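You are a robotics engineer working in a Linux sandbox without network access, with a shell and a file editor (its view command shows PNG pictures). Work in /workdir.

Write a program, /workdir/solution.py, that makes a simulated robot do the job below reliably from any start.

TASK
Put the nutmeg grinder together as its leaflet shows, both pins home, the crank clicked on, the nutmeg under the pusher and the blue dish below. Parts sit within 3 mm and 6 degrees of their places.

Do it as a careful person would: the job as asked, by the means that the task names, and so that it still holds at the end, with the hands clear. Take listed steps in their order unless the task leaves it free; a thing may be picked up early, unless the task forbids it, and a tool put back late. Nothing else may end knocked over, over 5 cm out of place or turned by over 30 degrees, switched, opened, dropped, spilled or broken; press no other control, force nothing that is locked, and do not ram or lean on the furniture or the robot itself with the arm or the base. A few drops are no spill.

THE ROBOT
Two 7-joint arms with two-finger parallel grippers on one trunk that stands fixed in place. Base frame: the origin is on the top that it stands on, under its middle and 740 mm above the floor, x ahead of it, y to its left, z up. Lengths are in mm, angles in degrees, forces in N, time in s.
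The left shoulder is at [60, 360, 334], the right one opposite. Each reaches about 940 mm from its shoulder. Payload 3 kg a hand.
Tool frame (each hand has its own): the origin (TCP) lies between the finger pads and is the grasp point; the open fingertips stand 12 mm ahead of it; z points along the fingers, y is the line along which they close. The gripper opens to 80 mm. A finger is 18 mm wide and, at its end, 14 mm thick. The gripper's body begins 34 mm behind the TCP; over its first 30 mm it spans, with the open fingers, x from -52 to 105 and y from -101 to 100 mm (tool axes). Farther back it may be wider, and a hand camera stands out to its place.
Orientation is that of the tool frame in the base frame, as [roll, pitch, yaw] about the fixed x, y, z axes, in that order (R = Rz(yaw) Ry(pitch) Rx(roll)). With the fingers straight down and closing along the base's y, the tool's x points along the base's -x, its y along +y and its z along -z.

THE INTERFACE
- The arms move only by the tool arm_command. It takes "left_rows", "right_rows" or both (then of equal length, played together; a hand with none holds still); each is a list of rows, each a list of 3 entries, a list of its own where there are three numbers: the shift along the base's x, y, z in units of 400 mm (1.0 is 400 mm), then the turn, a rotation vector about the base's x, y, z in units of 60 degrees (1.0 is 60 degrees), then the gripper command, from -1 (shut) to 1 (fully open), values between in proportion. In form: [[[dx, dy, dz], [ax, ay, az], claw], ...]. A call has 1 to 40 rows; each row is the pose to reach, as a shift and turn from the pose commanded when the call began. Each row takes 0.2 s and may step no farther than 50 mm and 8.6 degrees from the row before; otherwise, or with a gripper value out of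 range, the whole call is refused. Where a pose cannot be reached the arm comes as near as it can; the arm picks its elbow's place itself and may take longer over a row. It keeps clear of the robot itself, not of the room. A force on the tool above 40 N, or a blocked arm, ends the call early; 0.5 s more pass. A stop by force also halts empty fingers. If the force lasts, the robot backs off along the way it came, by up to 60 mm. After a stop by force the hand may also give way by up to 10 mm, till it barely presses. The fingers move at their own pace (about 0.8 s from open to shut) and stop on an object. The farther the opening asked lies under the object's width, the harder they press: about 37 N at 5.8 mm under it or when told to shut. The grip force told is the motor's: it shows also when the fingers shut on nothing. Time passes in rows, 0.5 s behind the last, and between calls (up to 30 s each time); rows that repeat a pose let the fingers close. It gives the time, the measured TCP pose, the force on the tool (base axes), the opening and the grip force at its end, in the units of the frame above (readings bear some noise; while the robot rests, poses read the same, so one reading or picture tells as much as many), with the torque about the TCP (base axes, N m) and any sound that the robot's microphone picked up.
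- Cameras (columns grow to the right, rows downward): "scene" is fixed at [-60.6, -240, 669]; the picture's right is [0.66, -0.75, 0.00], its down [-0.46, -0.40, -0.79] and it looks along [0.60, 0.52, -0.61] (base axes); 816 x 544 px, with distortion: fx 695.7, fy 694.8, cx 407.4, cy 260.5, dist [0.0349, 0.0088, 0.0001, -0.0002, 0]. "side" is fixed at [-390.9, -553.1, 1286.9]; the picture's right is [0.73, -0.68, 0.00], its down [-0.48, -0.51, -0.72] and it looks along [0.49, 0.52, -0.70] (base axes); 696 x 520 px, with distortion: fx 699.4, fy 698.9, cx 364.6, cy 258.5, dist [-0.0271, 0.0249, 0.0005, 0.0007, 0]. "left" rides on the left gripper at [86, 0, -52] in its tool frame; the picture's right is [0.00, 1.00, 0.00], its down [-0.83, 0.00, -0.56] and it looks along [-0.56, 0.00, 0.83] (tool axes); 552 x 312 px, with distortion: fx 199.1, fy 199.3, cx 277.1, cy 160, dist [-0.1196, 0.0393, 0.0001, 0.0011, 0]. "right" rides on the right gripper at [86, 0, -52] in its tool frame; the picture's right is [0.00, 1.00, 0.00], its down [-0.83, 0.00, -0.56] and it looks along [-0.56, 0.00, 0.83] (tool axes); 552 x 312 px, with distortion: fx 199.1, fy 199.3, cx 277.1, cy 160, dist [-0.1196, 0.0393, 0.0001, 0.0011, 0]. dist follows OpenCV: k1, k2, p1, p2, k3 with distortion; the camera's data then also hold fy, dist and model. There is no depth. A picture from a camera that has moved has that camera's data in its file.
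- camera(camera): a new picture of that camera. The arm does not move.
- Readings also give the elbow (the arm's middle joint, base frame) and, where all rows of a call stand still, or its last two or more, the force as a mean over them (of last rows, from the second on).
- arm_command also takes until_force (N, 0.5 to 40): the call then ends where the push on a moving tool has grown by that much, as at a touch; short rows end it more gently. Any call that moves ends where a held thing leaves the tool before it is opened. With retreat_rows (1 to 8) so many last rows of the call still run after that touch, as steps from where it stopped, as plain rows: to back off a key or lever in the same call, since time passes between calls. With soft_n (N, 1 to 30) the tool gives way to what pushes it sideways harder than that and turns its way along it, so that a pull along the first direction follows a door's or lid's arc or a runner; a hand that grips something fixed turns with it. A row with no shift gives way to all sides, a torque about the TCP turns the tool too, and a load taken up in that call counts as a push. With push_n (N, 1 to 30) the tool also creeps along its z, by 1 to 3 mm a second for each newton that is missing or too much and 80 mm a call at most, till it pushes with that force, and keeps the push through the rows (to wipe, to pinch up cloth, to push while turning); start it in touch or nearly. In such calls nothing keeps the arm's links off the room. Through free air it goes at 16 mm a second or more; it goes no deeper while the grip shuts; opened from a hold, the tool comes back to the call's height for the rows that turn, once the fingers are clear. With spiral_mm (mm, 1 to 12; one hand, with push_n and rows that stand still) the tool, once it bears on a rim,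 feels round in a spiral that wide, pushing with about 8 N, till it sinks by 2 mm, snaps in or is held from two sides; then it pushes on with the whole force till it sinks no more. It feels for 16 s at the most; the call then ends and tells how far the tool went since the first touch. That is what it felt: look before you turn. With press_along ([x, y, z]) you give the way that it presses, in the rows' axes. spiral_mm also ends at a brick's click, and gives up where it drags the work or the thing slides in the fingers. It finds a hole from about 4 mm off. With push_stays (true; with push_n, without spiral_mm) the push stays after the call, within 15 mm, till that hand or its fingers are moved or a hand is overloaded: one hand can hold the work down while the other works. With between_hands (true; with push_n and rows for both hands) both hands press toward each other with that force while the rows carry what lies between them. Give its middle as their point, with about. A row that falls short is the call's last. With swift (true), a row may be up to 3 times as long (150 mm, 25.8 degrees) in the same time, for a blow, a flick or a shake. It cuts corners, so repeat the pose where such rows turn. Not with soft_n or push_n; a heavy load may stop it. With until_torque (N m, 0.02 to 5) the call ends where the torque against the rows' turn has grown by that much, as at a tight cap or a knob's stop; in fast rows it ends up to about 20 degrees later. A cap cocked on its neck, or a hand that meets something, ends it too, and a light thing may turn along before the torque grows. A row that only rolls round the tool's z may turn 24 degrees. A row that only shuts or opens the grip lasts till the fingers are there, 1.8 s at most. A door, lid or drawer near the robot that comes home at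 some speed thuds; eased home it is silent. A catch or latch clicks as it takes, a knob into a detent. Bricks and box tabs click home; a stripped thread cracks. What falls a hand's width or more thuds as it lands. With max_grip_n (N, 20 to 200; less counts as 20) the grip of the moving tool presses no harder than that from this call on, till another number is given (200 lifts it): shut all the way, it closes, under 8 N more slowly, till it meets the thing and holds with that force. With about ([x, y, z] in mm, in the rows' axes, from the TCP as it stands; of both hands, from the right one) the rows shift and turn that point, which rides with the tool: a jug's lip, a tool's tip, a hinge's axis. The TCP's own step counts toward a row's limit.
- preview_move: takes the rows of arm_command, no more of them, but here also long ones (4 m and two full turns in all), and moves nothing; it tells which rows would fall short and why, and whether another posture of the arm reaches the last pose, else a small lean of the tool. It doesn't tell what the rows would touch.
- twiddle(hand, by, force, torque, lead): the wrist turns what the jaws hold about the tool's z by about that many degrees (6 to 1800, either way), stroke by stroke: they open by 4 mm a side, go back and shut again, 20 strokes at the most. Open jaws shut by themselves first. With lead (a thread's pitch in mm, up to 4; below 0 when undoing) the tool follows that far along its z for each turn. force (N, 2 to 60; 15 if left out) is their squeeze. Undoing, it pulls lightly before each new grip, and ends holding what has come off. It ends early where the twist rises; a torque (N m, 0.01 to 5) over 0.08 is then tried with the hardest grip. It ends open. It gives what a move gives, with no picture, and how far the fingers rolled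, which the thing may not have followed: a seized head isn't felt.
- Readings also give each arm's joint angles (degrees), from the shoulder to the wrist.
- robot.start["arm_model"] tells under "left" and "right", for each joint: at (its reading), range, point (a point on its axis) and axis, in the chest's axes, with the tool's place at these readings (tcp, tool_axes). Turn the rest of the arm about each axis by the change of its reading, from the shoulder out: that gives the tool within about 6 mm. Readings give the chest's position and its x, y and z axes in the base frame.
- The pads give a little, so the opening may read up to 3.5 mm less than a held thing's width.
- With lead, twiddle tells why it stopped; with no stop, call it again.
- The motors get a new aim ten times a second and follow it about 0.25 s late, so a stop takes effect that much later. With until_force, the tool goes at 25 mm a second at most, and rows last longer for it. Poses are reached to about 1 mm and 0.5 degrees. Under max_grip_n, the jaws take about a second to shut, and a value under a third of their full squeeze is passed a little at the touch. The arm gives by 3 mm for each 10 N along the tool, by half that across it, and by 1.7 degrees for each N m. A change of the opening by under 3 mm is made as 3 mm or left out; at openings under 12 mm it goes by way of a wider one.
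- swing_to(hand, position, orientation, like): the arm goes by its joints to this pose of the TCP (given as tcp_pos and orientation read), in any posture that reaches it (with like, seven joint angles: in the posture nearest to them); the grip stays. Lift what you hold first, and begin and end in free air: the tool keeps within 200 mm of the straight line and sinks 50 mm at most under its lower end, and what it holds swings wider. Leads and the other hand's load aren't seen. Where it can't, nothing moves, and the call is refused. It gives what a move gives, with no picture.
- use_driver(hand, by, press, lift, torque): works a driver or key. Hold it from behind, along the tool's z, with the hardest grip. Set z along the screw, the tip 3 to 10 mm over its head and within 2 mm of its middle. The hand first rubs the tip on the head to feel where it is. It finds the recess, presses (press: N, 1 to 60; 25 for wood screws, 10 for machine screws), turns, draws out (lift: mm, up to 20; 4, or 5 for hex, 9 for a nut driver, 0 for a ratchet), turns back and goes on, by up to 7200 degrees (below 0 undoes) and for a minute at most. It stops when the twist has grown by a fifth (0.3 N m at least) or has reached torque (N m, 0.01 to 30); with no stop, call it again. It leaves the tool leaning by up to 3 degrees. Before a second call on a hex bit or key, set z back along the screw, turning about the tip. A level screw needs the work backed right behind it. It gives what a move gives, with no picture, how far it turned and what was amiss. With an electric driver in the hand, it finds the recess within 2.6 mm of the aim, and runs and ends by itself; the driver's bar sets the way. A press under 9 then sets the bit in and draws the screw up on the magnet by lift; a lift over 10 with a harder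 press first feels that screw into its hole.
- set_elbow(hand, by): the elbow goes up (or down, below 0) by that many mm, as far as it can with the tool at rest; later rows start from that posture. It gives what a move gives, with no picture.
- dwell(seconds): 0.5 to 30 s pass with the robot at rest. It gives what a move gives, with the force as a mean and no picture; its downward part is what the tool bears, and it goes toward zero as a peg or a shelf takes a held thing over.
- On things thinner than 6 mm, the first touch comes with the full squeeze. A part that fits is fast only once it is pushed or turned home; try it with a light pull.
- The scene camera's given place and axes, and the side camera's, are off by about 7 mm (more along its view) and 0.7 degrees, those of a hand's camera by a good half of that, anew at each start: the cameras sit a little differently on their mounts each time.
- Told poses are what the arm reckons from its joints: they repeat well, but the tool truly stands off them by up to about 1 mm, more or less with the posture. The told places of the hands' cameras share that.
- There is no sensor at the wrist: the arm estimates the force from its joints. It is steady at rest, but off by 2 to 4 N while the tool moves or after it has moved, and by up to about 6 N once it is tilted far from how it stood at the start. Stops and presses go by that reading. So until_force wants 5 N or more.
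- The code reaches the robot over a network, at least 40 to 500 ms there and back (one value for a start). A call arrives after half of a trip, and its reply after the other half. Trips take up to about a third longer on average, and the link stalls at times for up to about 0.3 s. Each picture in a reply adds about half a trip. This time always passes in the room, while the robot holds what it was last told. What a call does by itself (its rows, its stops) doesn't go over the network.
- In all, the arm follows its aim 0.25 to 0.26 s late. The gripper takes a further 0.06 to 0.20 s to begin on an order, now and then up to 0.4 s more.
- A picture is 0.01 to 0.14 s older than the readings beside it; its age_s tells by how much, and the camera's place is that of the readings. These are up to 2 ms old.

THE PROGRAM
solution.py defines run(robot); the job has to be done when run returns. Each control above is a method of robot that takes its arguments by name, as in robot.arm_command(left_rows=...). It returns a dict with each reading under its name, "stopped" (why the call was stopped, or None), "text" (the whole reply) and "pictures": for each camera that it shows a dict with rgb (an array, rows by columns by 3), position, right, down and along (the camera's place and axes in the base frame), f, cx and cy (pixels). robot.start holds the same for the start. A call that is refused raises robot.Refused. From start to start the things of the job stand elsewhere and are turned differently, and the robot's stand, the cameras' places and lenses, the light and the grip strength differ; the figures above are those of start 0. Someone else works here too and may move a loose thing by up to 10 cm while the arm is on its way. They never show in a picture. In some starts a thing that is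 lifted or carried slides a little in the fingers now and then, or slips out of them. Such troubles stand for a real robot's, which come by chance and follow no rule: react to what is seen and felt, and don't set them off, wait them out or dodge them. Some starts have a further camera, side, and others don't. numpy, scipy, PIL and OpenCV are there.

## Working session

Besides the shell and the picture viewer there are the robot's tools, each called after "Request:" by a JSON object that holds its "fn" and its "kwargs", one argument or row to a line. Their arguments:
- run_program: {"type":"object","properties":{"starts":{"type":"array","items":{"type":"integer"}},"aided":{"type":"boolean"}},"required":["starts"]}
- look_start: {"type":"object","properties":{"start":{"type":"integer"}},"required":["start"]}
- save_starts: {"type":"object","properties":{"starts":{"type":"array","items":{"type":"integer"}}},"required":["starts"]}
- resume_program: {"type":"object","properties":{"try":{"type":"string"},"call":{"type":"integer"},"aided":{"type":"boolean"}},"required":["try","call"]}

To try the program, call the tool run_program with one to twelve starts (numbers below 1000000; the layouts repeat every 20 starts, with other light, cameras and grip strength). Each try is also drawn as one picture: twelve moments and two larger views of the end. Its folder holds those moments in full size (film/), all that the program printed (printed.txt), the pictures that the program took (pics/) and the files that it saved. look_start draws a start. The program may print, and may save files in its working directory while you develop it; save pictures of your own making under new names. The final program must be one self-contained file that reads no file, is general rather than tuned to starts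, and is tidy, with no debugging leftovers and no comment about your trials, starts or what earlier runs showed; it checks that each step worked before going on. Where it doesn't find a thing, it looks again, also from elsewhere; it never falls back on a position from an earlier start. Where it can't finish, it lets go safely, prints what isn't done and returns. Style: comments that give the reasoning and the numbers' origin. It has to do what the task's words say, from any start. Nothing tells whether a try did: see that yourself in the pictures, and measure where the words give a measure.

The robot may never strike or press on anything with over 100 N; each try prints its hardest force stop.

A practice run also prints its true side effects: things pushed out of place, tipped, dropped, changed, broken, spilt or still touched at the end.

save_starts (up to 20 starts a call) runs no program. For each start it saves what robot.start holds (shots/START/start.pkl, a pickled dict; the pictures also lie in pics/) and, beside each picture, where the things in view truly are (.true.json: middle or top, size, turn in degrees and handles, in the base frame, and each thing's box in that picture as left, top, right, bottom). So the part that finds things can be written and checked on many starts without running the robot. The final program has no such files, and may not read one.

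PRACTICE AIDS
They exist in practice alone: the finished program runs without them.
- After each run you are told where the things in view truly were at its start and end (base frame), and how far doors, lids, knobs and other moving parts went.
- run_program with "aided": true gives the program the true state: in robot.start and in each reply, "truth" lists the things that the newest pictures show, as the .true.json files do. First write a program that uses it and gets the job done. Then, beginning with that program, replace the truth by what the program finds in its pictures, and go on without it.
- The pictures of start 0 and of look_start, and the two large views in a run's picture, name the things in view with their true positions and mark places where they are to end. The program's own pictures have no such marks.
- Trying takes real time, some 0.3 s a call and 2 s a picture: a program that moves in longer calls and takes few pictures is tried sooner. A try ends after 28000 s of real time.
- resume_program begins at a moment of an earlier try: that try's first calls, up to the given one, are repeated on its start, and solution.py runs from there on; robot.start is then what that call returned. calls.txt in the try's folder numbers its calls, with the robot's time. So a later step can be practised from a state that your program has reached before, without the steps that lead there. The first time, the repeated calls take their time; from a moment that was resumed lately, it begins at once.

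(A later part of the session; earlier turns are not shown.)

```bash
cd /workdir; ls; wc -l src/*.py dev/*.py
```

```text
dev
pics
runs
shots
solution.py
src
start0
    94 src/a_geom.py
   142 src/b_parts.py
    78 src/c_kin.py
    71 src/d_space.py
   202 src/e_vision.py
   191 src/f_find.py
   230 src/g_arm.py
   306 src/h_plan.py
   375 src/i_job.py
    21 dev/aid.py
     7 dev/build.py
  1663 dev/core.py
    29 dev/dbg.py
    55 dev/dimfit.py
    16 dev/exp1.py
    11 dev/exp2.py
    29 dev/exp3.py
    15 dev/exp4.py
    29 dev/exp5.py
    24 dev/exp6.py
    59 dev/expjob.py
   106 dev/geom.py
    23 dev/lg.py
    39 dev/lib0.py
    15 dev/mkstate.py
    49 dev/models0.py
    15 dev/off.py
     8 dev/plot.py
    12 dev/rect.py
    12 dev/sheet.py
     9 dev/show.py
    15 dev/show2.py
     5 dev/state.py
    11 dev/sv.py
     7 dev/t1.py
    15 dev/t10.py
    12 dev/t11.py
    25 dev/t12.py
    22 dev/t13.py
    14 dev/t14.py
     7 dev/t15.py
    22 dev/t16.py
    37 dev/t17.py
    10 dev/t18.py
    12 dev/t19.py
     9 dev/t2.py
    11 dev/t3.py
    12 dev/t4.py
    16 dev/t5.py
    22 dev/t6.py
    22 dev/t7.py
     6 dev/t8.py
    23 dev/t9.py
    38 dev/why.py
    13 dev/zoom.py
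  4321 total
```

```bash
cd /workdir; cat src/a_geom.py src/b_parts.py src/c_kin.py src/d_space.py
```

```text
"""Assembles the nutmeg grinder as its leaflet shows."""
from collections import namedtuple

import cv2
import numpy as np
from numpy.linalg import inv
from scipy.spatial.transform import Rotation

# ---------------------------------------------------------------------------
# Poses: 4x4 matrices, in mm and degrees
# ---------------------------------------------------------------------------


def unit(v):
    v = np.asarray(v, float)
    return v / (np.linalg.norm(v, axis=-1, keepdims=True) + 1e-12)


def pose(p=(0, 0, 0), R=None):
    T = np.eye(4)
    T[:3, 3] = p
    if R is not None:
        T[:3, :3] = R
    return T


def twist(v):
    """The pose of a shift (first three numbers) and a rotation vector (last three)."""
    return pose(v[:3], Rotation.from_rotvec(np.array(v[3:], float), degrees=True).as_matrix())


def untwist(T):
    return np.r_[T[:3, 3], Rotation.from_matrix(T[:3, :3]).as_rotvec(degrees=True)]


def turn(axis, angle):
    """Turns about the x, y or z axis (0, 1, 2); an array of angles gives a stack of poses."""
    a = np.radians(angle)
    T = np.zeros(np.shape(a) + (4, 4)) + np.eye(4)
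    i, j = (axis + 1) % 3, (axis + 2) % 3
    T[..., i, i] = T[..., j, j] = np.cos(a)
    T[..., j, i], T[..., i, j] = np.sin(a), -np.sin(a)
    return T


def RX(a):
    return turn(0, a)


def RY(a):
    return turn(1, a)


def RZ(a):
    return turn(2, a)


def TR(x, y, z):
    return pose((x, y, z))


def apply(T, P):
    return np.asarray(P) @ T[:3, :3].T + T[:3, 3]


def shifted(T, v):
    return pose(v) @ T


def yaw_of(T):
    return np.degrees(np.arctan2(T[1, 0], T[0, 0]))


def wrap(a, period=360):
    return (a + period / 2) % period - period / 2


def gap(A, B):
    """How far apart two poses are, in mm and in degrees."""
    d = untwist(inv(A) @ B)
    return np.linalg.norm(d[:3]), np.linalg.norm(d[3:])


def line(A, B, step=20.0, angle=5.0):
    """Poses on the straight way from A (left out) to B."""
    mm, deg = gap(A, B)
    n = max(1, int(np.ceil(max(mm / step, deg / angle))))
    spin = untwist(inv(A) @ B) * [0, 0, 0, 1, 1, 1]
    return [shifted(A @ twist(spin * k / n), (B[:3, 3] - A[:3, 3]) * k / n) for k in range(1, n + 1)]


EYE4 = np.eye(4)
UP = np.array([0, 0, 1.0])
DOWN = RY(180)      # the tool with its fingers down, closing along y, the camera on the -x side


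# ---------------------------------------------------------------------------
# The parts. Sizes were measured in close-up pictures; they are those of the edges as a camera sees
# them, which bevels draw in by some tenths of a mm.
# ---------------------------------------------------------------------------


class Shape:
    """A thing's surface (what it hides), its edges (what is seen of it) and its bulk (what may be hit)."""

    def __init__(self):
        self.tri = np.zeros((0, 3, 3))
        self.edges = np.zeros((0, 13))      # point, direction, the two faces' normals, whether it is sharp
        self.solids = []                    # pose, half sizes, whether it is round about its z

    def loft(self, rings, T=EYE4):
        """Joins rings of points by faces. The rings run up the outside and down the inside."""
        G = np.array([apply(T, ring) for ring in rings])
        H = np.roll(G, -1, 1)
        N = unit(np.cross(H[1:] - G[:-1], G[1:] - H[:-1]))
        tri = np.concatenate([np.stack([G[:-1], H[:-1], H[1:]], 2), np.stack([G[:-1], H[1:], G[1:]], 2)])
        tri = tri.reshape(-1, 3, 3)
        area = np.linalg.norm(np.cross(tri[:, 1] - tri[:, 0], tri[:, 2] - tri[:, 0]), axis=1)
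        self.tri = np.vstack([self.tri, tri[area > 1e-6]])
        for i in range(len(G) - 1):
            for j in range(G.shape[1]):
                self.edge(G[i, j], G[i + 1, j], N[i, j], N[i, j - 1])
                if i:
                    self.edge(G[i, j], H[i, j], N[i - 1, j], N[i, j])
        return self

    def edge(self, a, b, n1, n2, sharp=False):
        length = np.linalg.norm(b - a)
        if length > 0.3:
            n = max(1, int(round(length / 2.5)))
            points = a + (np.arange(n)[:, None] + 0.5) / n * (b - a)
            rest = np.r_[(b - a) / length, n1, n2, sharp or n1 @ n2 < 0.8]
            self.edges = np.vstack([self.edges, np.c_[points, np.tile(rest, (n, 1))]])

    def turned(self, profile, T=EYE4, sides=32):
        a = np.arange(sides) * 2 * np.pi / sides
        return self.loft([np.c_[r * np.cos(a), r * np.sin(a), z + 0 * a] for r, z in profile], T)

    def square(self, profile, T=EYE4):
        return self.loft([[[r, r, z], [-r, r, z], [-r, -r, z], [r, -r, z]] for r, z in profile], T)

    def block(self, low, high, T=EYE4):
        middle, half = (np.array(high) + low) / 2, (np.array(high) - low) / 2
        return self.square([(0, -1), (1, -1), (1, 1), (0, 1)], T @ pose(middle, np.diag(half)))

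    def plate(self, x, y, z, corner):
        a = np.radians(np.arange(24) % 6 * 18 + np.arange(24) // 6 * 90)
        mid = np.radians(45 + np.arange(24) // 6 * 90)
        rim = np.c_[np.sign(np.cos(mid)) * (x - corner) + corner * np.cos(a),
                    np.sign(np.sin(mid)) * (y - corner) + corner * np.sin(a)]
        return self.loft([np.c_[rim * k, h + 0 * a] for k, h in ((0, 0), (1, 0), (1, z), (0, z))])

    def ball(self, r, T):
        return self.turned([(r * np.sin(a), -r * np.cos(a)) for a in np.linspace(0, np.pi, 11)], T, 20)

    def hole(self, r, T):
        """The rim of a hole in a flat face."""
        sides = max(12, int(r * 2.4))
        a = np.arange(sides + 1) * 2 * np.pi / sides
        P = apply(T, np.c_[np.cos(a), np.sin(a), 0 * a] * r / np.cos(np.pi / sides))
        for i in range(sides):
            self.edge(P[i], P[i + 1], T[:3, 2], T[:3, 2], True)
        return self

    def cross_holes(self, x, half, z):
        return self.hole(3.35, TR(x, half, z) @ RX(-90)).hole(3.35, TR(x, -half, z) @ RX(90))

    def bulk(self, half, T, is_round=False):
        self.solids.append((T, np.array(half, float), is_round))
        return self


SOCKET_X, RECESS_X = -34.0, 32.0        # along the base, from its middle
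AXLE_Z = 52.8                           # the drum's axis over the housing's foot


def make_shapes():
    """Standing parts have their origin under their middle; pin, drum and crank have their axis along z."""
    s = {name: Shape() for name in ("base", "column", "housing", "pin", "drum", "crank", "chute", "nutmeg",
                                    "pusher", "dish", "rest", "leaflet")}
    (s["base"].plate(74.8, 51.7, 15.4, 10)
     .square([(21.85, 14), (21.85, 38.4), (15.6, 38.4), (15.6, 14)], TR(SOCKET_X, 0, 0))
     .cross_holes(SOCKET_X, 21.85, 28.8).hole(23.6, TR(RECESS_X, 0, 15.5))
     .bulk((75, 52, 8), TR(0, 0, 8)).bulk((22, 22, 12), TR(SOCKET_X, 0, 27)))
    (s["column"].square([(0, 0), (13.7, 0), (14.9, 1.3), (14.9, 78.5), (13.7, 79.8), (0, 79.8)])
     .cross_holes(0, 14.9, 13).cross_holes(0, 14.9, 67).bulk((15, 15, 40), TR(0, 0, 40)))
    axle = TR(0, 0, AXLE_Z) @ RY(90)
    (s["housing"].square([(0, 0), (21.9, 0), (21.9, 26), (0, 26)]).cross_holes(0, 21.9, 10.5)
     .square([(22.6, 68), (22.6, 92.4), (18.6, 92.4), (18.6, 81), (0, 81)])
     .turned([(0, -28.8), (28.1, -28.8), (28.1, 24.8), (23.5, 24.8), (23.5, -25), (0, -25)], axle, 48)
     .hole(8.2, axle @ TR(0, 0, -28.8) @ RY(180))
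     .bulk((22.6, 22.6, 46.5), TR(0, 0, 46.5)).bulk((28.2, 28.2, 27), axle @ TR(0, 0, -2), True))
    # The pin's origin lies in its head's inner face.
    (s["pin"].square([(0, -22), (7.4, -22), (9, -20.4), (9, -1.6), (7.4, 0), (0, 0)])
     .turned([(3, 0), (3, 45.5), (1.3, 49), (0, 49)], sides=16)
     .bulk((9, 9, 11), TR(0, 0, -11)).bulk((3, 3, 24.5), TR(0, 0, 24.5), True))
    # The drum's origin lies in its rim's outer face.
    (s["drum"].turned([(0, 60), (20.1, 60), (20.1, 0), (25.25, 0), (25.25, 5.7), (22.7, 5.7), (22.7, 64.4),
                       (0, 64.4)], sides=48).turned([(7.5, 64.4), (7.5, 86.2), (6.2, 87.7), (0, 87.7)], sides=20)
     .bulk((25.4, 25.4, 3), TR(0, 0, 3), True).bulk((23, 23, 32.5), TR(0, 0, 32.5), True)
     .bulk((7.5, 7.5, 12), TR(0, 0, 76), True))
    # The crank's origin lies in its hub's closed end; its arm runs along x.
    (s["crank"].turned([(0, 0), (14, 0), (14, 22), (8.1, 22), (8.1, 5), (0, 5)])
     .block((10, -7.6, 0), (62.8, 7.6, 4.6)).ball(13.8, TR(55.5, 0, -14))
     .bulk((14, 14, 11), TR(0, 0, 11), True).bulk((27, 8, 2.5), TR(36, 0, 2.5))
     .bulk((14, 14, 13), TR(56, 0, -13), True))
    (s["chute"].square([(14.5, 0), (17.9, 0), (17.9, 41.3), (14.5, 41.3), (14.5, 0)])
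     .bulk((18, 18, 21), TR(0, 0, 21)))
    s["nutmeg"].ball(10.9, TR(0, 0, 11)).bulk((11, 11, 11), TR(0, 0, 11), True)
    (s["pusher"].square([(0, 0), (13.75, 0), (13.75, 36.3), (0, 36.3)])
     .turned([(7.7, 36), (7.7, 41), (11.45, 44.2), (11.45, 55.7), (7, 59.9), (0, 59.9)], sides=24)
     .bulk((14, 14, 19), TR(0, 0, 19)).bulk((12, 12, 12), TR(0, 0, 48), True))
    (s["dish"].turned([(0, 0), (20.7, 0), (28.1, 23.4), (26.1, 23.4), (18.7, 2), (0, 2)], sides=48)
     .bulk((28, 28, 12), TR(0, 0, 12), True))
    # The rest is a board with a hole to hang it by, two forks for the pins and two rails for the drum.
    (s["rest"].plate(124.8, 54.8, 9.6, 10).hole(6, TR(-100, 28, 9.7)).bulk((125, 55, 5), TR(0, 0, 5))
     .bulk((35, 6, 10.5), TR(-40, 5, 10.5)).bulk((25, 18, 10.5), TR(68, 0, 10.5)))
    # The leaflet's origin lies under the middle of its foot edge. It leans back by 30 degrees, and the wall
    # stands behind its prop.
    (s["leaflet"].block((-210, 0, 0), (210, 2, 300), TR(0, 0, 5) @ RX(-30))
     .bulk((212, 60, 158), RX(-30) @ TR(0, 57, 153)).bulk((900, 100, 900), TR(0, 295, 0)))
    s["pin1"] = s["pin2"] = s["pin"]
    return s


SHAPES = make_shapes()


def finger_shape(width):
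    """What the fingers may hide in their hand's picture, in the tool frame, drawn a little too large."""
    shape = Shape()
    for side in (1, -1):
        shape.loft([[[x, side * (width / 2 + y), z] for x, y in ((h, b), (-h, b), (-h, a), (h, a))][::side]
                    for h, a, b, z in ((0, 12, 12, -45), (14, 1, 30, -45), (11.5, -1, 17, -10), (11, -1, 15, 14),
                                       (0, 7, 7, 14))])
    return shape


# ---------------------------------------------------------------------------
# Arm kinematics
# ---------------------------------------------------------------------------

# Link lengths as robot.start["arm_model"] gives them: shoulder to elbow, the elbow's offset, elbow to
# wrist, the wrist's offset, and from there to the TCP.
UPPER, CRANKED, FORE, WRIST, TOOL = 316.0, 82.5, 384.0, 88.0, 207.0
LINK_A, LINK_B = np.hypot(UPPER, CRANKED), np.hypot(FORE, CRANKED)


class Chain:
    """One arm's joints. Poses are planned with joint 3 at zero, which is the posture with the elbow on top."""

    def __init__(self, start, hand):
        model = start["arm_model"][hand]
        self.shoulder = np.array(start["chest position"]) + model["point"][0]
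        self.limits = np.array(model["range"], float)
        # The two arms are mirror images: their rolling joints count the opposite way.
        self.sign = float(np.sign(model["axis"][0][2]))

    def frames(self, q):
        """Frames of elbow, wrist (before and after its bend) and tool for a stack of joint readings."""
        q = np.asarray(q, float)
        s = self.sign
        elbow = (pose(self.shoulder) @ RZ(s * q[..., 0]) @ RY(q[..., 1]) @ RZ(s * q[..., 2])
                 @ TR(CRANKED, 0, UPPER))
        fore = elbow @ RY(q[..., 3]) @ TR(-CRANKED, 0, FORE) @ RZ(s * q[..., 4])
        wrist = fore @ RY(q[..., 5])
        tool = wrist @ TR(-WRIST, 0, TOOL) @ RZ(s * q[..., 6])
        return elbow, fore, wrist, tool

    def solve(self, T):
        """Joint readings for a stack of tool poses, and the degrees left to the nearest joint's end.

        Joint 7 is swept: each value fixes the wrist point, and so the forearm. Where the wrist's
        bending axis stands square to that forearm, the chain closes."""
        T = np.asarray(T, float).reshape(-1, 4, 4)
        sweep = np.linspace(*self.limits[6], 42)
        miss = self._close(T[:, None], sweep[None])[1]
        i, j = np.nonzero(miss[:, :-1] * miss[:, 1:] <= 0)
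        q7 = sweep[j] + (sweep[1] - sweep[0]) * miss[i, j] / (miss[i, j] - miss[i, j + 1] + 1e-12)
        q = self._close(T[i], q7)[0]
        # With the forearm rolled over and the wrist bent backward, the arm would not get there by itself.
        room = np.nan_to_num(np.minimum.reduce([self.room(q), 125 - np.abs(q[:, 4]), q[:, 5] - 5]), nan=-99.0)
        rank = np.minimum(room, 0) * 100 - np.abs(q[:, 4])
        best, left = np.zeros((len(T), 7)), np.full(len(T), -99.0)
        order = np.argsort(np.nan_to_num(rank, nan=-1e9))
        best[i[order]], left[i[order]] = q[order], room[order]
        return best, left

    def room(self, q):
        room = np.minimum(q - self.limits[:, 0], self.limits[:, 1] - q)
        # The elbow is straight at 27 degrees (its two offsets), which ends the reach before its limit does.
        return np.minimum(room.min(-1), q[..., 3] - 35)

    def _close(self, T, q7):
        a = np.radians(self.sign * q7)[..., None]
        z = T[..., :3, 2] + 0 * a
        x = T[..., :3, 0] * np.cos(a) - T[..., :3, 1] * np.sin(a)
        y = np.cross(z, x)
        w = T[..., :3, 3] - TOOL * z + WRIST * x - self.shoulder
        d = np.linalg.norm(w, axis=-1)
        with np.errstate(invalid="ignore"):
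            lift = np.arccos((d * d + LINK_A ** 2 - LINK_B ** 2) / (2 * d * LINK_A))
            bend = np.arccos((d * d - LINK_A ** 2 - LINK_B ** 2) / (2 * LINK_A * LINK_B))
        q1 = np.arctan2(w[..., 1], w[..., 0])
        q2 = np.arccos(w[..., 2] / d) - lift - np.arctan2(CRANKED, UPPER)
        q4 = bend + np.arctan2(CRANKED, UPPER) + np.arctan2(CRANKED, FORE)
        fore = np.stack([np.sin(q2 + q4) * np.cos(q1), np.sin(q2 + q4) * np.sin(q1), np.cos(q2 + q4)], -1)
        side = np.stack([-np.sin(q1), np.cos(q1), 0 * q1], -1)
        q5 = np.arctan2((np.cross(side, y) * fore).sum(-1), (side * y).sum(-1))
        q6 = np.arctan2((np.cross(fore, z) * y).sum(-1), (fore * z).sum(-1))
        s = self.sign
        q = np.degrees(np.stack([s * q1, q2, 0 * q1, q4, s * q5, q6, 0 * q1], -1))
        q[..., 6] = q7
        return q, (fore * y).sum(-1)


# ---------------------------------------------------------------------------
# Clearance: the moving arm is a set of balls, what it may hit a set of blocks and cylinders
# ---------------------------------------------------------------------------


def skin(low, high, step, margin):
    """Balls of radius `margin` all over a block's surface."""
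    axes = [np.linspace(a, b, int(np.ceil(abs(b - a) / step)) + 1) for a, b in zip(low, high)]
    P = np.stack(np.meshgrid(*axes), -1).reshape(-1, 3)
    P = P[(np.isclose(P, low) | np.isclose(P, high)).any(1)]
    return np.c_[P, np.full(len(P), margin)]


def rod(a, b, radius, n):
    return np.c_[np.linspace(a, b, n), np.full(n, radius)]


def placed(T, balls):
    """Balls as they lie at each pose of a stack."""
    P = balls[:, :3] @ np.swapaxes(T[..., :3, :3], -1, -2) + T[..., None, :3, 3]
    return np.concatenate([P, np.broadcast_to(balls[:, 3:], P.shape[:-1] + (1,))], -1)


# The gripper's body narrows toward the fingers; the camera stands out on its +x side and a plug on its
# -x side. Each keeps 4 mm of air.
HAND = np.vstack([skin((-22, -101, -60), (22, 101, -34), 13, 4), rod((0, -78, -78), (0, 78, -78), 37, 9),
                  skin((-52, -16, -100), (-30, 16, -44), 14, 4),
                  skin((64, -21, -72), (105, 21, -34), 14, 4), rod((30, 0, -95), (70, 0, -65), 16, 4),
                  rod((0, 0, -120), (0, 0, -150), 52, 2), rod((30, 30, -135), (-30, 30, -135), 50, 3),
                  rod((30, -30, -135), (-30, -30, -135), 50, 3)])
WRIST_LINK = np.vstack([rod((-WRIST, 0, 50), (-WRIST, 0, -35), 58, 3), rod((-WRIST, 0, 0), (0, 0, 0), 62, 3)])
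FOREARM = np.vstack([rod((0, 0, -270), (0, 0, 0), 68, 6), rod((0, -65, -90), (0, -65, 0), 55, 3),
                     rod((0, 65, -90), (0, 65, 0), 55, 3)])
ELBOW = np.vstack([rod((0, -50, 0), (0, 50, 0), 72, 3), rod((-CRANKED, 0, -150), (-CRANKED, 0, -60), 70, 2)])


def finger_balls(width):
    """Fingers are 18 mm wide and 14 mm thick at the tip, and thicker toward the body."""
    half = np.vstack([skin((-9, width / 2, -8), (9, width / 2 + 14, 12), 7, 1),
                      skin((-10, width / 2 + 4, -34), (10, width / 2 + 24, -18), 10, 1.5)])
    return np.vstack([half, half * [1, -1, 1, 1]])


def load_balls(name, T):
    """A carried part, T being its pose in the tool frame."""
    return np.vstack([placed(T @ S, skin(-half, half, 14, 1)) for S, half, _ in SHAPES[name].solids])


def solids_of(places, but=()):
    return [(T @ S, half, is_round) for name, T in places.items() if name not in but
            for S, half, is_round in SHAPES[name].solids]


def distance(balls, solids, far=40.0, table=True):
    """The least distance (`far` at most) from each set of balls in a stack to the solids and the table."""
    least = np.minimum((balls[..., 2] - balls[..., 3]).min(-1), far) if table else np.full(len(balls), far)
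    low = (balls[..., :3] - balls[..., 3:]).min(-2) - far
    high = (balls[..., :3] + balls[..., 3:]).max(-2) + far
    for T, half, is_round in solids if len(balls) else ():
        extent = np.abs(T[:3, :3]) @ half
        near = np.nonzero(((low < T[:3, 3] + extent) & (high > T[:3, 3] - extent)).all(-1))[0]
        if len(near):
            P = np.abs((balls[near, :, :3] - T[:3, 3]) @ T[:3, :3])
            if is_round:
                P[..., 0], P[..., 1] = np.hypot(P[..., 0], P[..., 1]), 0
            P -= half
            d = np.linalg.norm(np.maximum(P, 0), axis=-1) + np.minimum(P.max(-1), 0) - balls[near, :, 3]
            least[near] = np.minimum(least[near], d.min(-1))
    return least
```

```bash
cd /workdir; cat src/e_vision.py src/f_find.py
```

```text
# ---------------------------------------------------------------------------
# Seeing: the parts' edges are drawn into pictures, and poses are moved till they lie on the edges there
# ---------------------------------------------------------------------------


def hidden(P, tri):
    """Which points lie over 1 mm behind one of the triangles; both are given in the camera's frame."""
    a, b, c = tri[:, 0], tri[:, 1], tri[:, 2]
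    n = np.cross(b - a, c - a)
    depth = (n * a).sum(1)
    a, b, c, n, depth = (v[depth < 0] for v in (a, b, c, n, depth))
    Q = P - unit(P)
    inside = (Q @ np.cross(a, b).T <= 0) & (Q @ np.cross(b, c).T <= 0) & (Q @ np.cross(c, a).T <= 0)
    return (inside & (Q @ n.T < depth)).any(1)


def facing(edges, eye):
    """Which edge points may show from an eye in their own frame: those on the outline, and sharp ones."""
    sight = unit(eye - edges[:, :3])
    one, two = (edges[:, 6:9] * sight).sum(1), (edges[:, 9:12] * sight).sum(1)
    return ((one > 0) != (two > 0)) | ((edges[:, 12] > 0) & (np.maximum(one, two) > 0.1))


class Mount:
    """How far a camera sits off its told place, and how well that is known."""

    def __init__(self, mm, degrees):
        self.fix = np.zeros(6)
        self.kept = np.zeros(6)
        self.weight = self.at_first = np.diag(1 / np.array([mm, mm, 2 * mm, degrees, degrees, degrees]) ** 2)

    def forget(self):
        """Makes ready for a fit to the same pictures again, which must not count twice."""
        self.kept, self.weight = np.zeros(6), self.at_first


class View:
    """A picture with its camera. One from a hand also knows the tool's pose and the fingers' opening."""

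    def __init__(self, picture, mount, tool, width):
        axes = np.stack([picture["right"], picture["down"], picture["along"]], 1)
        self.told = pose(picture["position"], Rotation.from_matrix(axes).as_matrix())
        self.mount, self.tool, self.width = mount, tool, width
        self.own = np.zeros(6)      # what this picture alone is off by, as the arm is in this posture
        self.f = np.array([picture["f"], picture.get("fy", picture["f"])])
        self.c = np.array([picture["cx"], picture["cy"]])
        self.dist = np.array(picture.get("dist", np.zeros(5)), float)
        self.rgb = np.asarray(picture["rgb"])
        self.size = np.array(self.rgb.shape[1::-1])
        self.image = cv2.GaussianBlur(self.rgb.astype(np.float32), (0, 0), 0.6)
        self.fingers = [(finger_shape(width), tool)]
        self.free = np.pad(np.ones(self.size[::-1] - 4, np.uint8), 2)       # pixels that no finger covers
        for corners in self.pixels(apply(inv(self.told) @ tool, self.fingers[0][0].tri)):
            cv2.fillConvexPoly(self.free, corners.astype(np.int32), 0)
        self.free = cv2.erode(self.free, np.ones((9, 9)))

    @property
    def T(self):
        return self.told @ twist(self.mount.fix + self.own)

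    def pixels(self, Q):
        """Where points in the camera's frame lie in the picture."""
        z = np.maximum(Q[..., 2], 1e-3)
        x, y = np.clip(Q[..., 0] / z, -3, 3), np.clip(Q[..., 1] / z, -3, 3)
        k1, k2, p1, p2, k3 = self.dist
        r2 = x * x + y * y
        g = 1 + r2 * (k1 + r2 * (k2 + r2 * k3))
        return np.stack([x * g + 2 * p1 * x * y + p2 * (r2 + 2 * x * x),
                         y * g + p1 * (r2 + 2 * y * y) + 2 * p2 * x * y], -1) * self.f + self.c

    def outline(self, shape, T, others=()):
        """The edge points of a shape that show: in its frame, in the picture, and the way across each."""
        to_camera = inv(self.T)
        C, e = to_camera @ T, shape.edges
        Q = apply(C, e[:, :3])
        uv = self.pixels(Q)
        inside = (Q[:, 2] > 20) & (uv > 3).all(1) & (uv < self.size - 4).all(1)
        i = np.nonzero(inside & facing(e, inv(C)[:3, 3]))[0]
        for other, S in [(shape, T), *self.fingers, *others]:
            if len(i):
                tri = apply(to_camera @ S, other.tri)
                corners = self.pixels(tri.reshape(-1, 3))
                k = ((uv[i] > corners.min(0) - 3) & (uv[i] < corners.max(0) + 3)).all(1)
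                if k.any():
                    k[k] = hidden(Q[i[k]], tri)
                    i = i[~k]
        along = unit(self.pixels(Q[i] + 0.5 * e[i, 3:6] @ C[:3, :3].T) - uv[i])
        return e[i, :3], uv[i], np.c_[-along[:, 1], along[:, 0]]

    def profiles(self, uv, across, span):
        """The colour's change across each edge point, every half pixel: as it is, and evened for brightness."""
        steps = np.arange(-span - 0.5, span + 0.51, 0.5)
        colour = 0
        for aside in (-1, 0, 1):
            X = (uv + aside * across[:, ::-1] * [1, -1])[:, None] + across[:, None] * steps[:, None]
            X = X.astype(np.float32)
            colour = colour + cv2.remap(self.image, X[..., 0], X[..., 1], cv2.INTER_CUBIC,
                                        borderMode=cv2.BORDER_REPLICATE) / 3
        raw = np.linalg.norm(colour[:, 2:] - colour[:, :-2], axis=2)
        return steps[1:-1], raw, raw * np.sqrt(100 / (np.abs(colour[:, 1:-1]).mean(2) + 10))

    def match(self, uv, across, reach, near):
        """How far the picture's edge lies from each point, and the weight of that finding.

        Single points would snap to the wrong one of two close edges, so the whole outline first votes
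        on a common shift of up to `reach` pixels; each point then takes the edge `near` that."""
        steps, raw, strength = self.profiles(uv, across, reach + 2 * near + 0.5)
        rows, voted = np.arange(len(uv)), np.zeros(len(uv))
        if reach:
            shifts = np.mgrid[-reach:reach + 0.1:0.5, -reach:reach + 0.1:0.5].reshape(2, -1)
            shifts = shifts[:, np.hypot(*shifts) <= reach]
            at = np.rint((across @ shifts - steps[0]) * 2).astype(int)
            votes = (strength / (strength + 10))[rows[:, None], at].sum(0)
            voted = across @ shifts[:, (votes * (1 - 0.1 * (np.hypot(*shifts) / reach) ** 2)).argmax()]
        before, top, after = raw[:, :-2], raw[:, 1:-1], raw[:, 2:]
        steps, strength = steps[1:-1], strength[:, 1:-1]
        peak = (top > before) & (top >= after) & (strength > 2)
        j = (peak * np.minimum(strength, 25) ** 0.7 * np.exp(-0.5 * ((steps - voted[:, None]) / near) ** 2)).argmax(1)
        before, top, after, peak, strength = (v[rows, j] for v in (before, top, after, peak, strength))
        offset = steps[j] + 0.25 * (before - after) / np.minimum(before - 2 * top + after, -1e-6)
        weight = peak * strength / (strength + 6) / (1 + ((offset - voted) / near) ** 2) ** 2
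        return np.where(peak, offset, 0), weight


class Body:
    """Parts that move as one in a fit. `sigma` tells how far (mm, degrees) it may lie from T along and
    about the axes of `axes`; 0 fixes it. With `held`, poses are given in the tool frame."""

    def __init__(self, parts, T, sigma, axes=EYE4, held=False):
        self.parts, self.start, self.axes, self.held = parts, T, axes, held
        self.weight = 1 / np.maximum(np.array(sigma, float), 1e-4) ** 2
        self.move = np.zeros(6)
        self.score, self.points, self.spread = 0.0, 0, np.array(sigma, float)

    @property
    def T(self):
        return self.start @ self.axes @ twist(self.move) @ inv(self.axes)

    def seen_from(self, view):
        return view.tool @ self.T if self.held else self.T


# Errors of neighbouring edge points go together, so each counts as if it were 1.5 pixels unsure.
PIXEL_WEIGHT = 1 / 1.5 ** 2
# From posture to posture the told tool pose is off by some tenths of a mm.
POSTURE_WEIGHT = 1 / np.array([0.25, 0.25, 0.25, 0.05, 0.05, 0.05]) ** 2
FINE = ((0, 1.5), (0, 1.0), (0, 1.0))


def fit(bodies, views, reaches=(4, 2), screens=(), learn=False):
    """Moves bodies, and camera mounts as far as they are unsure, till the edges agree (Gauss-Newton).

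    `screens` are further things that may hide them. With `learn`, the mounts keep what was found."""
    mounts = list({id(v.mount): v.mount for v in views}.values())
    items = bodies + mounts + views
    at = {id(item): np.arange(6) + 6 * k for k, item in enumerate(items)}
    for reach, near in [(r, 1.5) for r in reaches] + list(FINE):
        H, g = np.zeros((6 * len(items),) * 2), np.zeros(6 * len(items))
        for body in bodies:
            body.score, body.points = 0.0, 0
        for view in views:
            shown = [(body, SHAPES[name], body.seen_from(view) @ S) for body in bodies for name, S in body.parts]
            for body in bodies:
                found = [(T, *view.outline(shape, T, [s[1:] for s in shown if s[2] is not T] + list(screens)))
                         for owner, shape, T in shown if owner is body]
                if sum(len(f[1]) for f in found) < 8:
                    continue
                W = np.vstack([apply(T, P) for T, P, _, _ in found])
                uv, across = np.vstack([f[2] for f in found]), np.vstack([f[3] for f in found])
                offset, weight = view.match(uv, across, reach, near)
                body.score += weight.sum()
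                body.points += len(weight)
                camera, frame = view.T, body.seen_from(view) @ body.axes
                Q = apply(inv(camera), W)
                G = np.stack([((view.pixels(Q + 0.01 * d) - uv) * across).sum(1) / 0.01 for d in np.eye(3)], 1)
                by_camera = -np.c_[G, np.radians(np.cross(Q, G))]
                G = G @ camera[:3, :3].T @ frame[:3, :3]
                by_body = np.c_[G, np.radians(np.cross(apply(inv(frame), W), G))]
                J = np.c_[by_body, by_camera, by_camera]
                k = np.r_[at[id(body)], at[id(view.mount)], at[id(view)]]
                H[np.ix_(k, k)] += J.T @ (J * weight[:, None]) * PIXEL_WEIGHT
                g[k] += J.T @ (weight * offset) * PIXEL_WEIGHT
        priors = ([(np.diag(b.weight), b.move) for b in bodies] + [(m.weight, m.fix - m.kept) for m in mounts]
                  + [(np.diag(POSTURE_WEIGHT), v.own) for v in views])
        for item, (weight, value) in zip(items, priors):
            H[np.ix_(at[id(item)], at[id(item)])] += weight
            g[at[id(item)]] -= weight @ value
        unsure = np.linalg.inv(H)
        step = unsure @ g
        for item, value in zip(items, [b.move for b in bodies] + [m.fix for m in mounts] + [v.own for v in views]):
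            value += step[at[id(item)]]
    for body in bodies:
        body.score /= max(body.points, 1)
        body.spread = np.sqrt(np.diag(unsure)[at[id(body)]])
    for mount in mounts:
        if learn:
            mount.kept, mount.weight = mount.fix.copy(), np.linalg.inv(unsure[np.ix_(at[id(mount)], at[id(mount)])])
        mount.fix = mount.kept.copy()
    for view in views:
        view.own[:] = 0


# ---------------------------------------------------------------------------
# Finding: pictures are laid onto level slices over the table, where a part's edges agree at their height
# ---------------------------------------------------------------------------

CELL, LEVEL = 2.5, 5.0      # mm across and up; a picture from 350 mm has 1.8 mm a pixel


def tints(image):
    """How red, blue, dark grey and pale each pixel is, from 0 to 1. Ratios hold in any light; wood, which
    is nearest to red, has more green than blue."""
    r, g, b = np.moveaxis(image, -1, 0)
    total = r + g + b + 30
    grey = (0.13 - np.abs(r - b) / total) / 0.05
    return np.clip([((r - 2 * g + b) / total - 0.05) / 0.1, ((b - r) / total - 0.03) / 0.08,
                    np.minimum(grey, (450 - total) / 100), np.minimum(grey + 0.5, (total - 300) / 100)], 0, 1)


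RED, BLUE, DARK, PALE = range(4)
# Points inside a part, with the colour that is seen there from any side.
PAINT = {
    "base": [(DARK, x, y, 14) for x in (-55, 0, 55) for y in (-35, 35)],
    "pin": [(RED, 0, 0, -11)],
    "drum": [(RED, 23 * np.cos(a), 23 * np.sin(a), 2) for a in range(6)],
    "crank": [(RED, 0, 0, 11), (DARK, 55.5, 0, -14)],
    "chute": [(RED, x, y, 21) for x in (-14, 14) for y in (-14, 14)],
    "dish": [(BLUE, x, y, 10) for x in (-12, 12) for y in (-12, 12)],
    "leaflet": [(PALE, x, 6, 15) for x in range(-195, 196, 30)],
}


class Slices:
    """What some views show of a patch of the table, slice by slice.

    An edge is a complex number whose angle is twice the edge's: so its two sides count alike, while
    edges that cross, as in clutter, cancel. `slack` (mm) widens the edges for cameras that are unsure."""

    def __init__(self, views, low, high, slack):
        self.views, self.low, self.slack, self.done = views, np.array(low, float), slack, {}
        self.grid = np.stack(np.meshgrid(np.arange(low[0], high[0], CELL), np.arange(low[1], high[1], CELL), [0.0]),
                             -1)[:, :, 0]

    def __getitem__(self, level):
        if level not in self.done:
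            edges, colours, count = 0, 0, 0.5       # half a blank view, so that one view alone counts less
            for view in self.views:
                Q = apply(inv(view.T), self.grid + UP * level * LEVEL)
                u, v = np.moveaxis(view.pixels(Q).astype(np.float32), -1, 0)
                image = cv2.remap(view.image, u, v, cv2.INTER_LINEAR, borderMode=cv2.BORDER_REPLICATE)
                seen = cv2.remap(view.free, u, v, cv2.INTER_NEAREST) * (Q[..., 2] > 20)
                slope = (cv2.Sobel(image, -1, 1, 0) + 1j * cv2.Sobel(image, -1, 0, 1)) / 8
                edge = (slope * slope).sum(2) * 100 / (image.mean(2) + 10)
                size = np.sqrt(np.abs(edge)) + 1e-6
                edges, colours, count = edges + seen * edge / size / (size + 8), colours + seen * tints(image), count + seen
            layers = np.stack([edges.real, edges.imag, *colours]) / count
            self.done[level] = [cv2.GaussianBlur(a.astype(np.float32), (0, 0), self.slack / CELL) for a in layers]
        return self.done[level]

    def gather(self, terms):
        """For each place of a thing, the weighted sum of layers at points that go with it."""
        total = np.zeros(self.grid.shape[:2], np.float32)
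        rows, columns = total.shape
        for layer, weight, (x, y, z) in terms:
            i, j = int(round(y / CELL)), int(round(x / CELL))
            if abs(i) < rows and abs(j) < columns:
                part = total[max(-i, 0):rows - max(i, 0), max(-j, 0):columns - max(j, 0)]
                part += weight * self[int(round(z / LEVEL))][layer][max(i, 0):rows + min(i, 0), max(j, 0):columns + min(j, 0)]
        return total

    def guesses(self, name, lying, period, count, taken):
        """The likeliest poses of a part that rests as `lying` does; it looks the same every `period` degrees."""
        shape, eye = SHAPES[name], TR(0, 0, 400) @ RX(180)
        C = inv(eye) @ lying
        e = shape.edges[facing(shape.edges, inv(C)[:3, 3])]
        e = e[~hidden(apply(C, e[:, :3]), apply(C, shape.tri))]
        P, d = apply(lying, e[:, :3]), e[:, 3:6] @ lying[:3, :3].T
        keep = np.nonzero((np.abs(d[:, 2]) < 0.9) & (P[:, 2] < 100))[0]
        keep = np.random.default_rng(0).permutation(keep)[:90]
        P, across = P[keep], -unit(d[keep, :2]).view(complex)[:, 0] ** 2
        paint = np.array(PAINT.get(name.strip("12"), np.zeros((0, 4))))
        # From one turn to the next, the farthest point goes by two cells.
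        yaws = np.linspace(0, period, int(np.radians(period) * np.hypot(*P.T[:2]).max() / (2 * CELL)) + 1, False)
        best, best_yaw = np.full(self.grid.shape[:2], -1.0), np.zeros(self.grid.shape[:2])
        for yaw in yaws:
            Q, w = apply(RZ(yaw), P), across * np.exp(2j * np.radians(yaw)) / len(P)
            score = self.gather([(0, float(a.real), p) for a, p in zip(w, Q)] + [(1, float(a.imag), p) for a, p in zip(w, Q)])
            if len(paint):
                spots = apply(RZ(yaw) @ lying, paint[:, 1:])
                score *= self.gather([(2 + int(c), 1 / len(paint), p) for c, p in zip(paint[:, 0], spots)])
            best_yaw[score > best] = yaw
            best = np.maximum(best, score)
        i, j = np.nonzero((best >= cv2.dilate(best, np.ones((7, 7)))) & (best > 0.05))
        order = np.argsort(-best[i, j])[:60]
        found = [(best[i[k], j[k]], pose(self.grid[i[k], j[k]]) @ RZ(best_yaw[i[k], j[k]]) @ lying) for k in order]
        # Two things cannot fill the same room.
        points = np.vstack([shape.edges[::5, :3]] + [S[:3, 3] for S, _, _ in shape.solids])
        points = np.c_[points, np.zeros(len(points))]
        return [(score, T) for score, T in found if distance(placed(T[None], points), taken)[0] > -5][:count]


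def on_side(height, length):
    """A part with its z level, along y, and its middle over the origin."""
    return TR(0, 0, height) @ RX(-90) @ TR(0, 0, -length / 2)


# How each part can rest on the table, the way it is laid out first, and the degrees after which it looks
# the same again. Pins and drum come on the rest.
LYING = {
    "base": [(EYE4, 360)], "leaflet": [(EYE4, 360)],
    "dish": [(EYE4, 1)],
    "chute": [(EYE4, 90), (on_side(18, 42), 180)],
    "crank": [(on_side(14, 0) @ RZ(a) @ TR(-28, 0, 0), 360) for a in (180, 0)],
    "housing": [(EYE4, 360)] + [(on_side(h, 93) @ RZ(a), 360) for h, a in ((28, 0), (28, 180), (25, 90), (29, 270))],
    "pin1": [(on_side(19, 27), 360), (on_side(9, 27), 360)],
    "pin2": [(on_side(19, 27), 360), (on_side(9, 27), 360)],
    "drum": [(on_side(39, 88) @ RZ(90), 360), (on_side(24, 88) @ RZ(90), 360), (EYE4, 1)],
    "column": [(EYE4, 90), (on_side(15, 80), 180)],
    "pusher": [(EYE4, 90), (on_side(14, 60), 360)],
    "nutmeg": [(EYE4, 1)],
}
# Share of an outline that lies on edges: a part that is there gets 0.42 to 0.8, clutter mostly under 0.35.
SURE, LIKELY = 0.46, 0.38


def others(places, *names):
    return [(SHAPES[name], T) for name, T in places.items() if name not in names]


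def resting(name, T, mm, degrees, loose=0.0):
    """A part that may have slid on what it rests on; a `loose` one may also lie higher or aslant."""
    middle = apply(T, SHAPES[name].tri.mean((0, 1)))
    yaw = 0 if name in ("dish", "nutmeg") else degrees
    return Body([(name, EYE4)], T, (mm, mm, loose, 2 * loose, 2 * loose, yaw), axes=inv(T) @ pose(middle))


def hole_contrast(T, views, screens):
    """How much darker than their faces the column's pin holes look, if it stands at T."""
    spots = np.array([[x, 0, z] for x, z in ((0, 0), (1, 0), (-1, 0), (0, 1), (0, -1), (7, 0), (-7, 0), (0, 7), (0, -7))])
    total, weights = 0.0, 0.01
    for view in views:
        to_camera = inv(view.T)
        for side in (1, -1):
            for z in (12.7, 66.8):
                Q = apply(to_camera @ T, spots + [0, side * 14.8, z])
                squarely = -side * unit(Q[0]) @ (to_camera @ T)[:3, 1]
                u, v = np.clip(view.pixels(Q), 0, view.size - 1).T.astype(np.float32)
                if (squarely > 0.2 and view.free[v.astype(int), u.astype(int)].all()
                        and not any(hidden(Q[:1], apply(to_camera @ S, shape.tri))[0] for shape, S in screens)):
                    grey = cv2.remap(view.image, u[None], v[None], cv2.INTER_LINEAR)[0].mean(1)
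                    weight = squarely * (200 / Q[0, 2]) ** 2
                    total, weights = total + weight * (1 - grey[:5].mean() / grey[5:].mean()), weights + weight
    return total / weights


def fitted(name, T, views, screens, mm, loose=0.0):
    """A resting part fitted from about T. What its outline hardly tells is settled by trying each way:
    where the housing's mouth is, and which of the column's faces have the holes."""
    upright = abs(T[2, 2]) > 0.9
    bodies = [resting(name, T @ RZ(a), mm, 8, loose) for a in range(0, 360, 90 if name == "housing" and upright else 360)]
    for body in bodies:
        fit([body], views, (mm * 200 / np.mean([gap(view.T, T)[0] for view in views]) // 0.5 * 0.5 + 1,), screens)
    body = max(bodies, key=lambda body: body.score)
    if name == "column" and hole_contrast(body.T @ RZ(90), views, screens) > hole_contrast(body.T, views, screens) + 0.03:
        body.start, body.axes = body.start @ RZ(90), RZ(-90) @ body.axes
    return body


def find(name, slices, places, anyhow=False):
    """The pose of a part in the slices, or None. `places` are the other things; with `anyhow` it may have
    fallen over."""
    views, screens = slices.views, others(places, name)
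    taken = solids_of(places, but=[name, "rest"] if name in ("pin1", "pin2", "drum") else [name])
    guesses = [guess for lying, period in LYING[name][:None if anyhow else 1]
               for guess in slices.guesses(name, lying, period, 12, taken)]
    best = None
    for k, (_, T) in enumerate(sorted(guesses, key=lambda guess: -guess[0])):
        body = fitted(name, T, views, screens, 2 * slices.slack + 1, 2 * anyhow)
        if body.points > 30 and body.score > (best.score if best else LIKELY):
            best = body
        if best and best.score > SURE and k >= 4 * anyhow:
            break
    return best and best.T


def rest_under(places):
    """The rest is wood on wood and shows badly, but at first the pins and the drum lie on it: their middles
    at (-65, -15), (-15, -15) and (60, 0)."""
    pins = (apply(places["pin1"], [0, 0, 13.5]) + apply(places["pin2"], [0, 0, 13.5])) / 2
    x, y, _ = apply(places["drum"], [0, 0, 44])
    return TR(x, y, 0) @ RZ(np.degrees(np.arctan2(y - pins[1], x - pins[0]) - np.arctan2(15, 100))) @ TR(-60, 0, 0)
```

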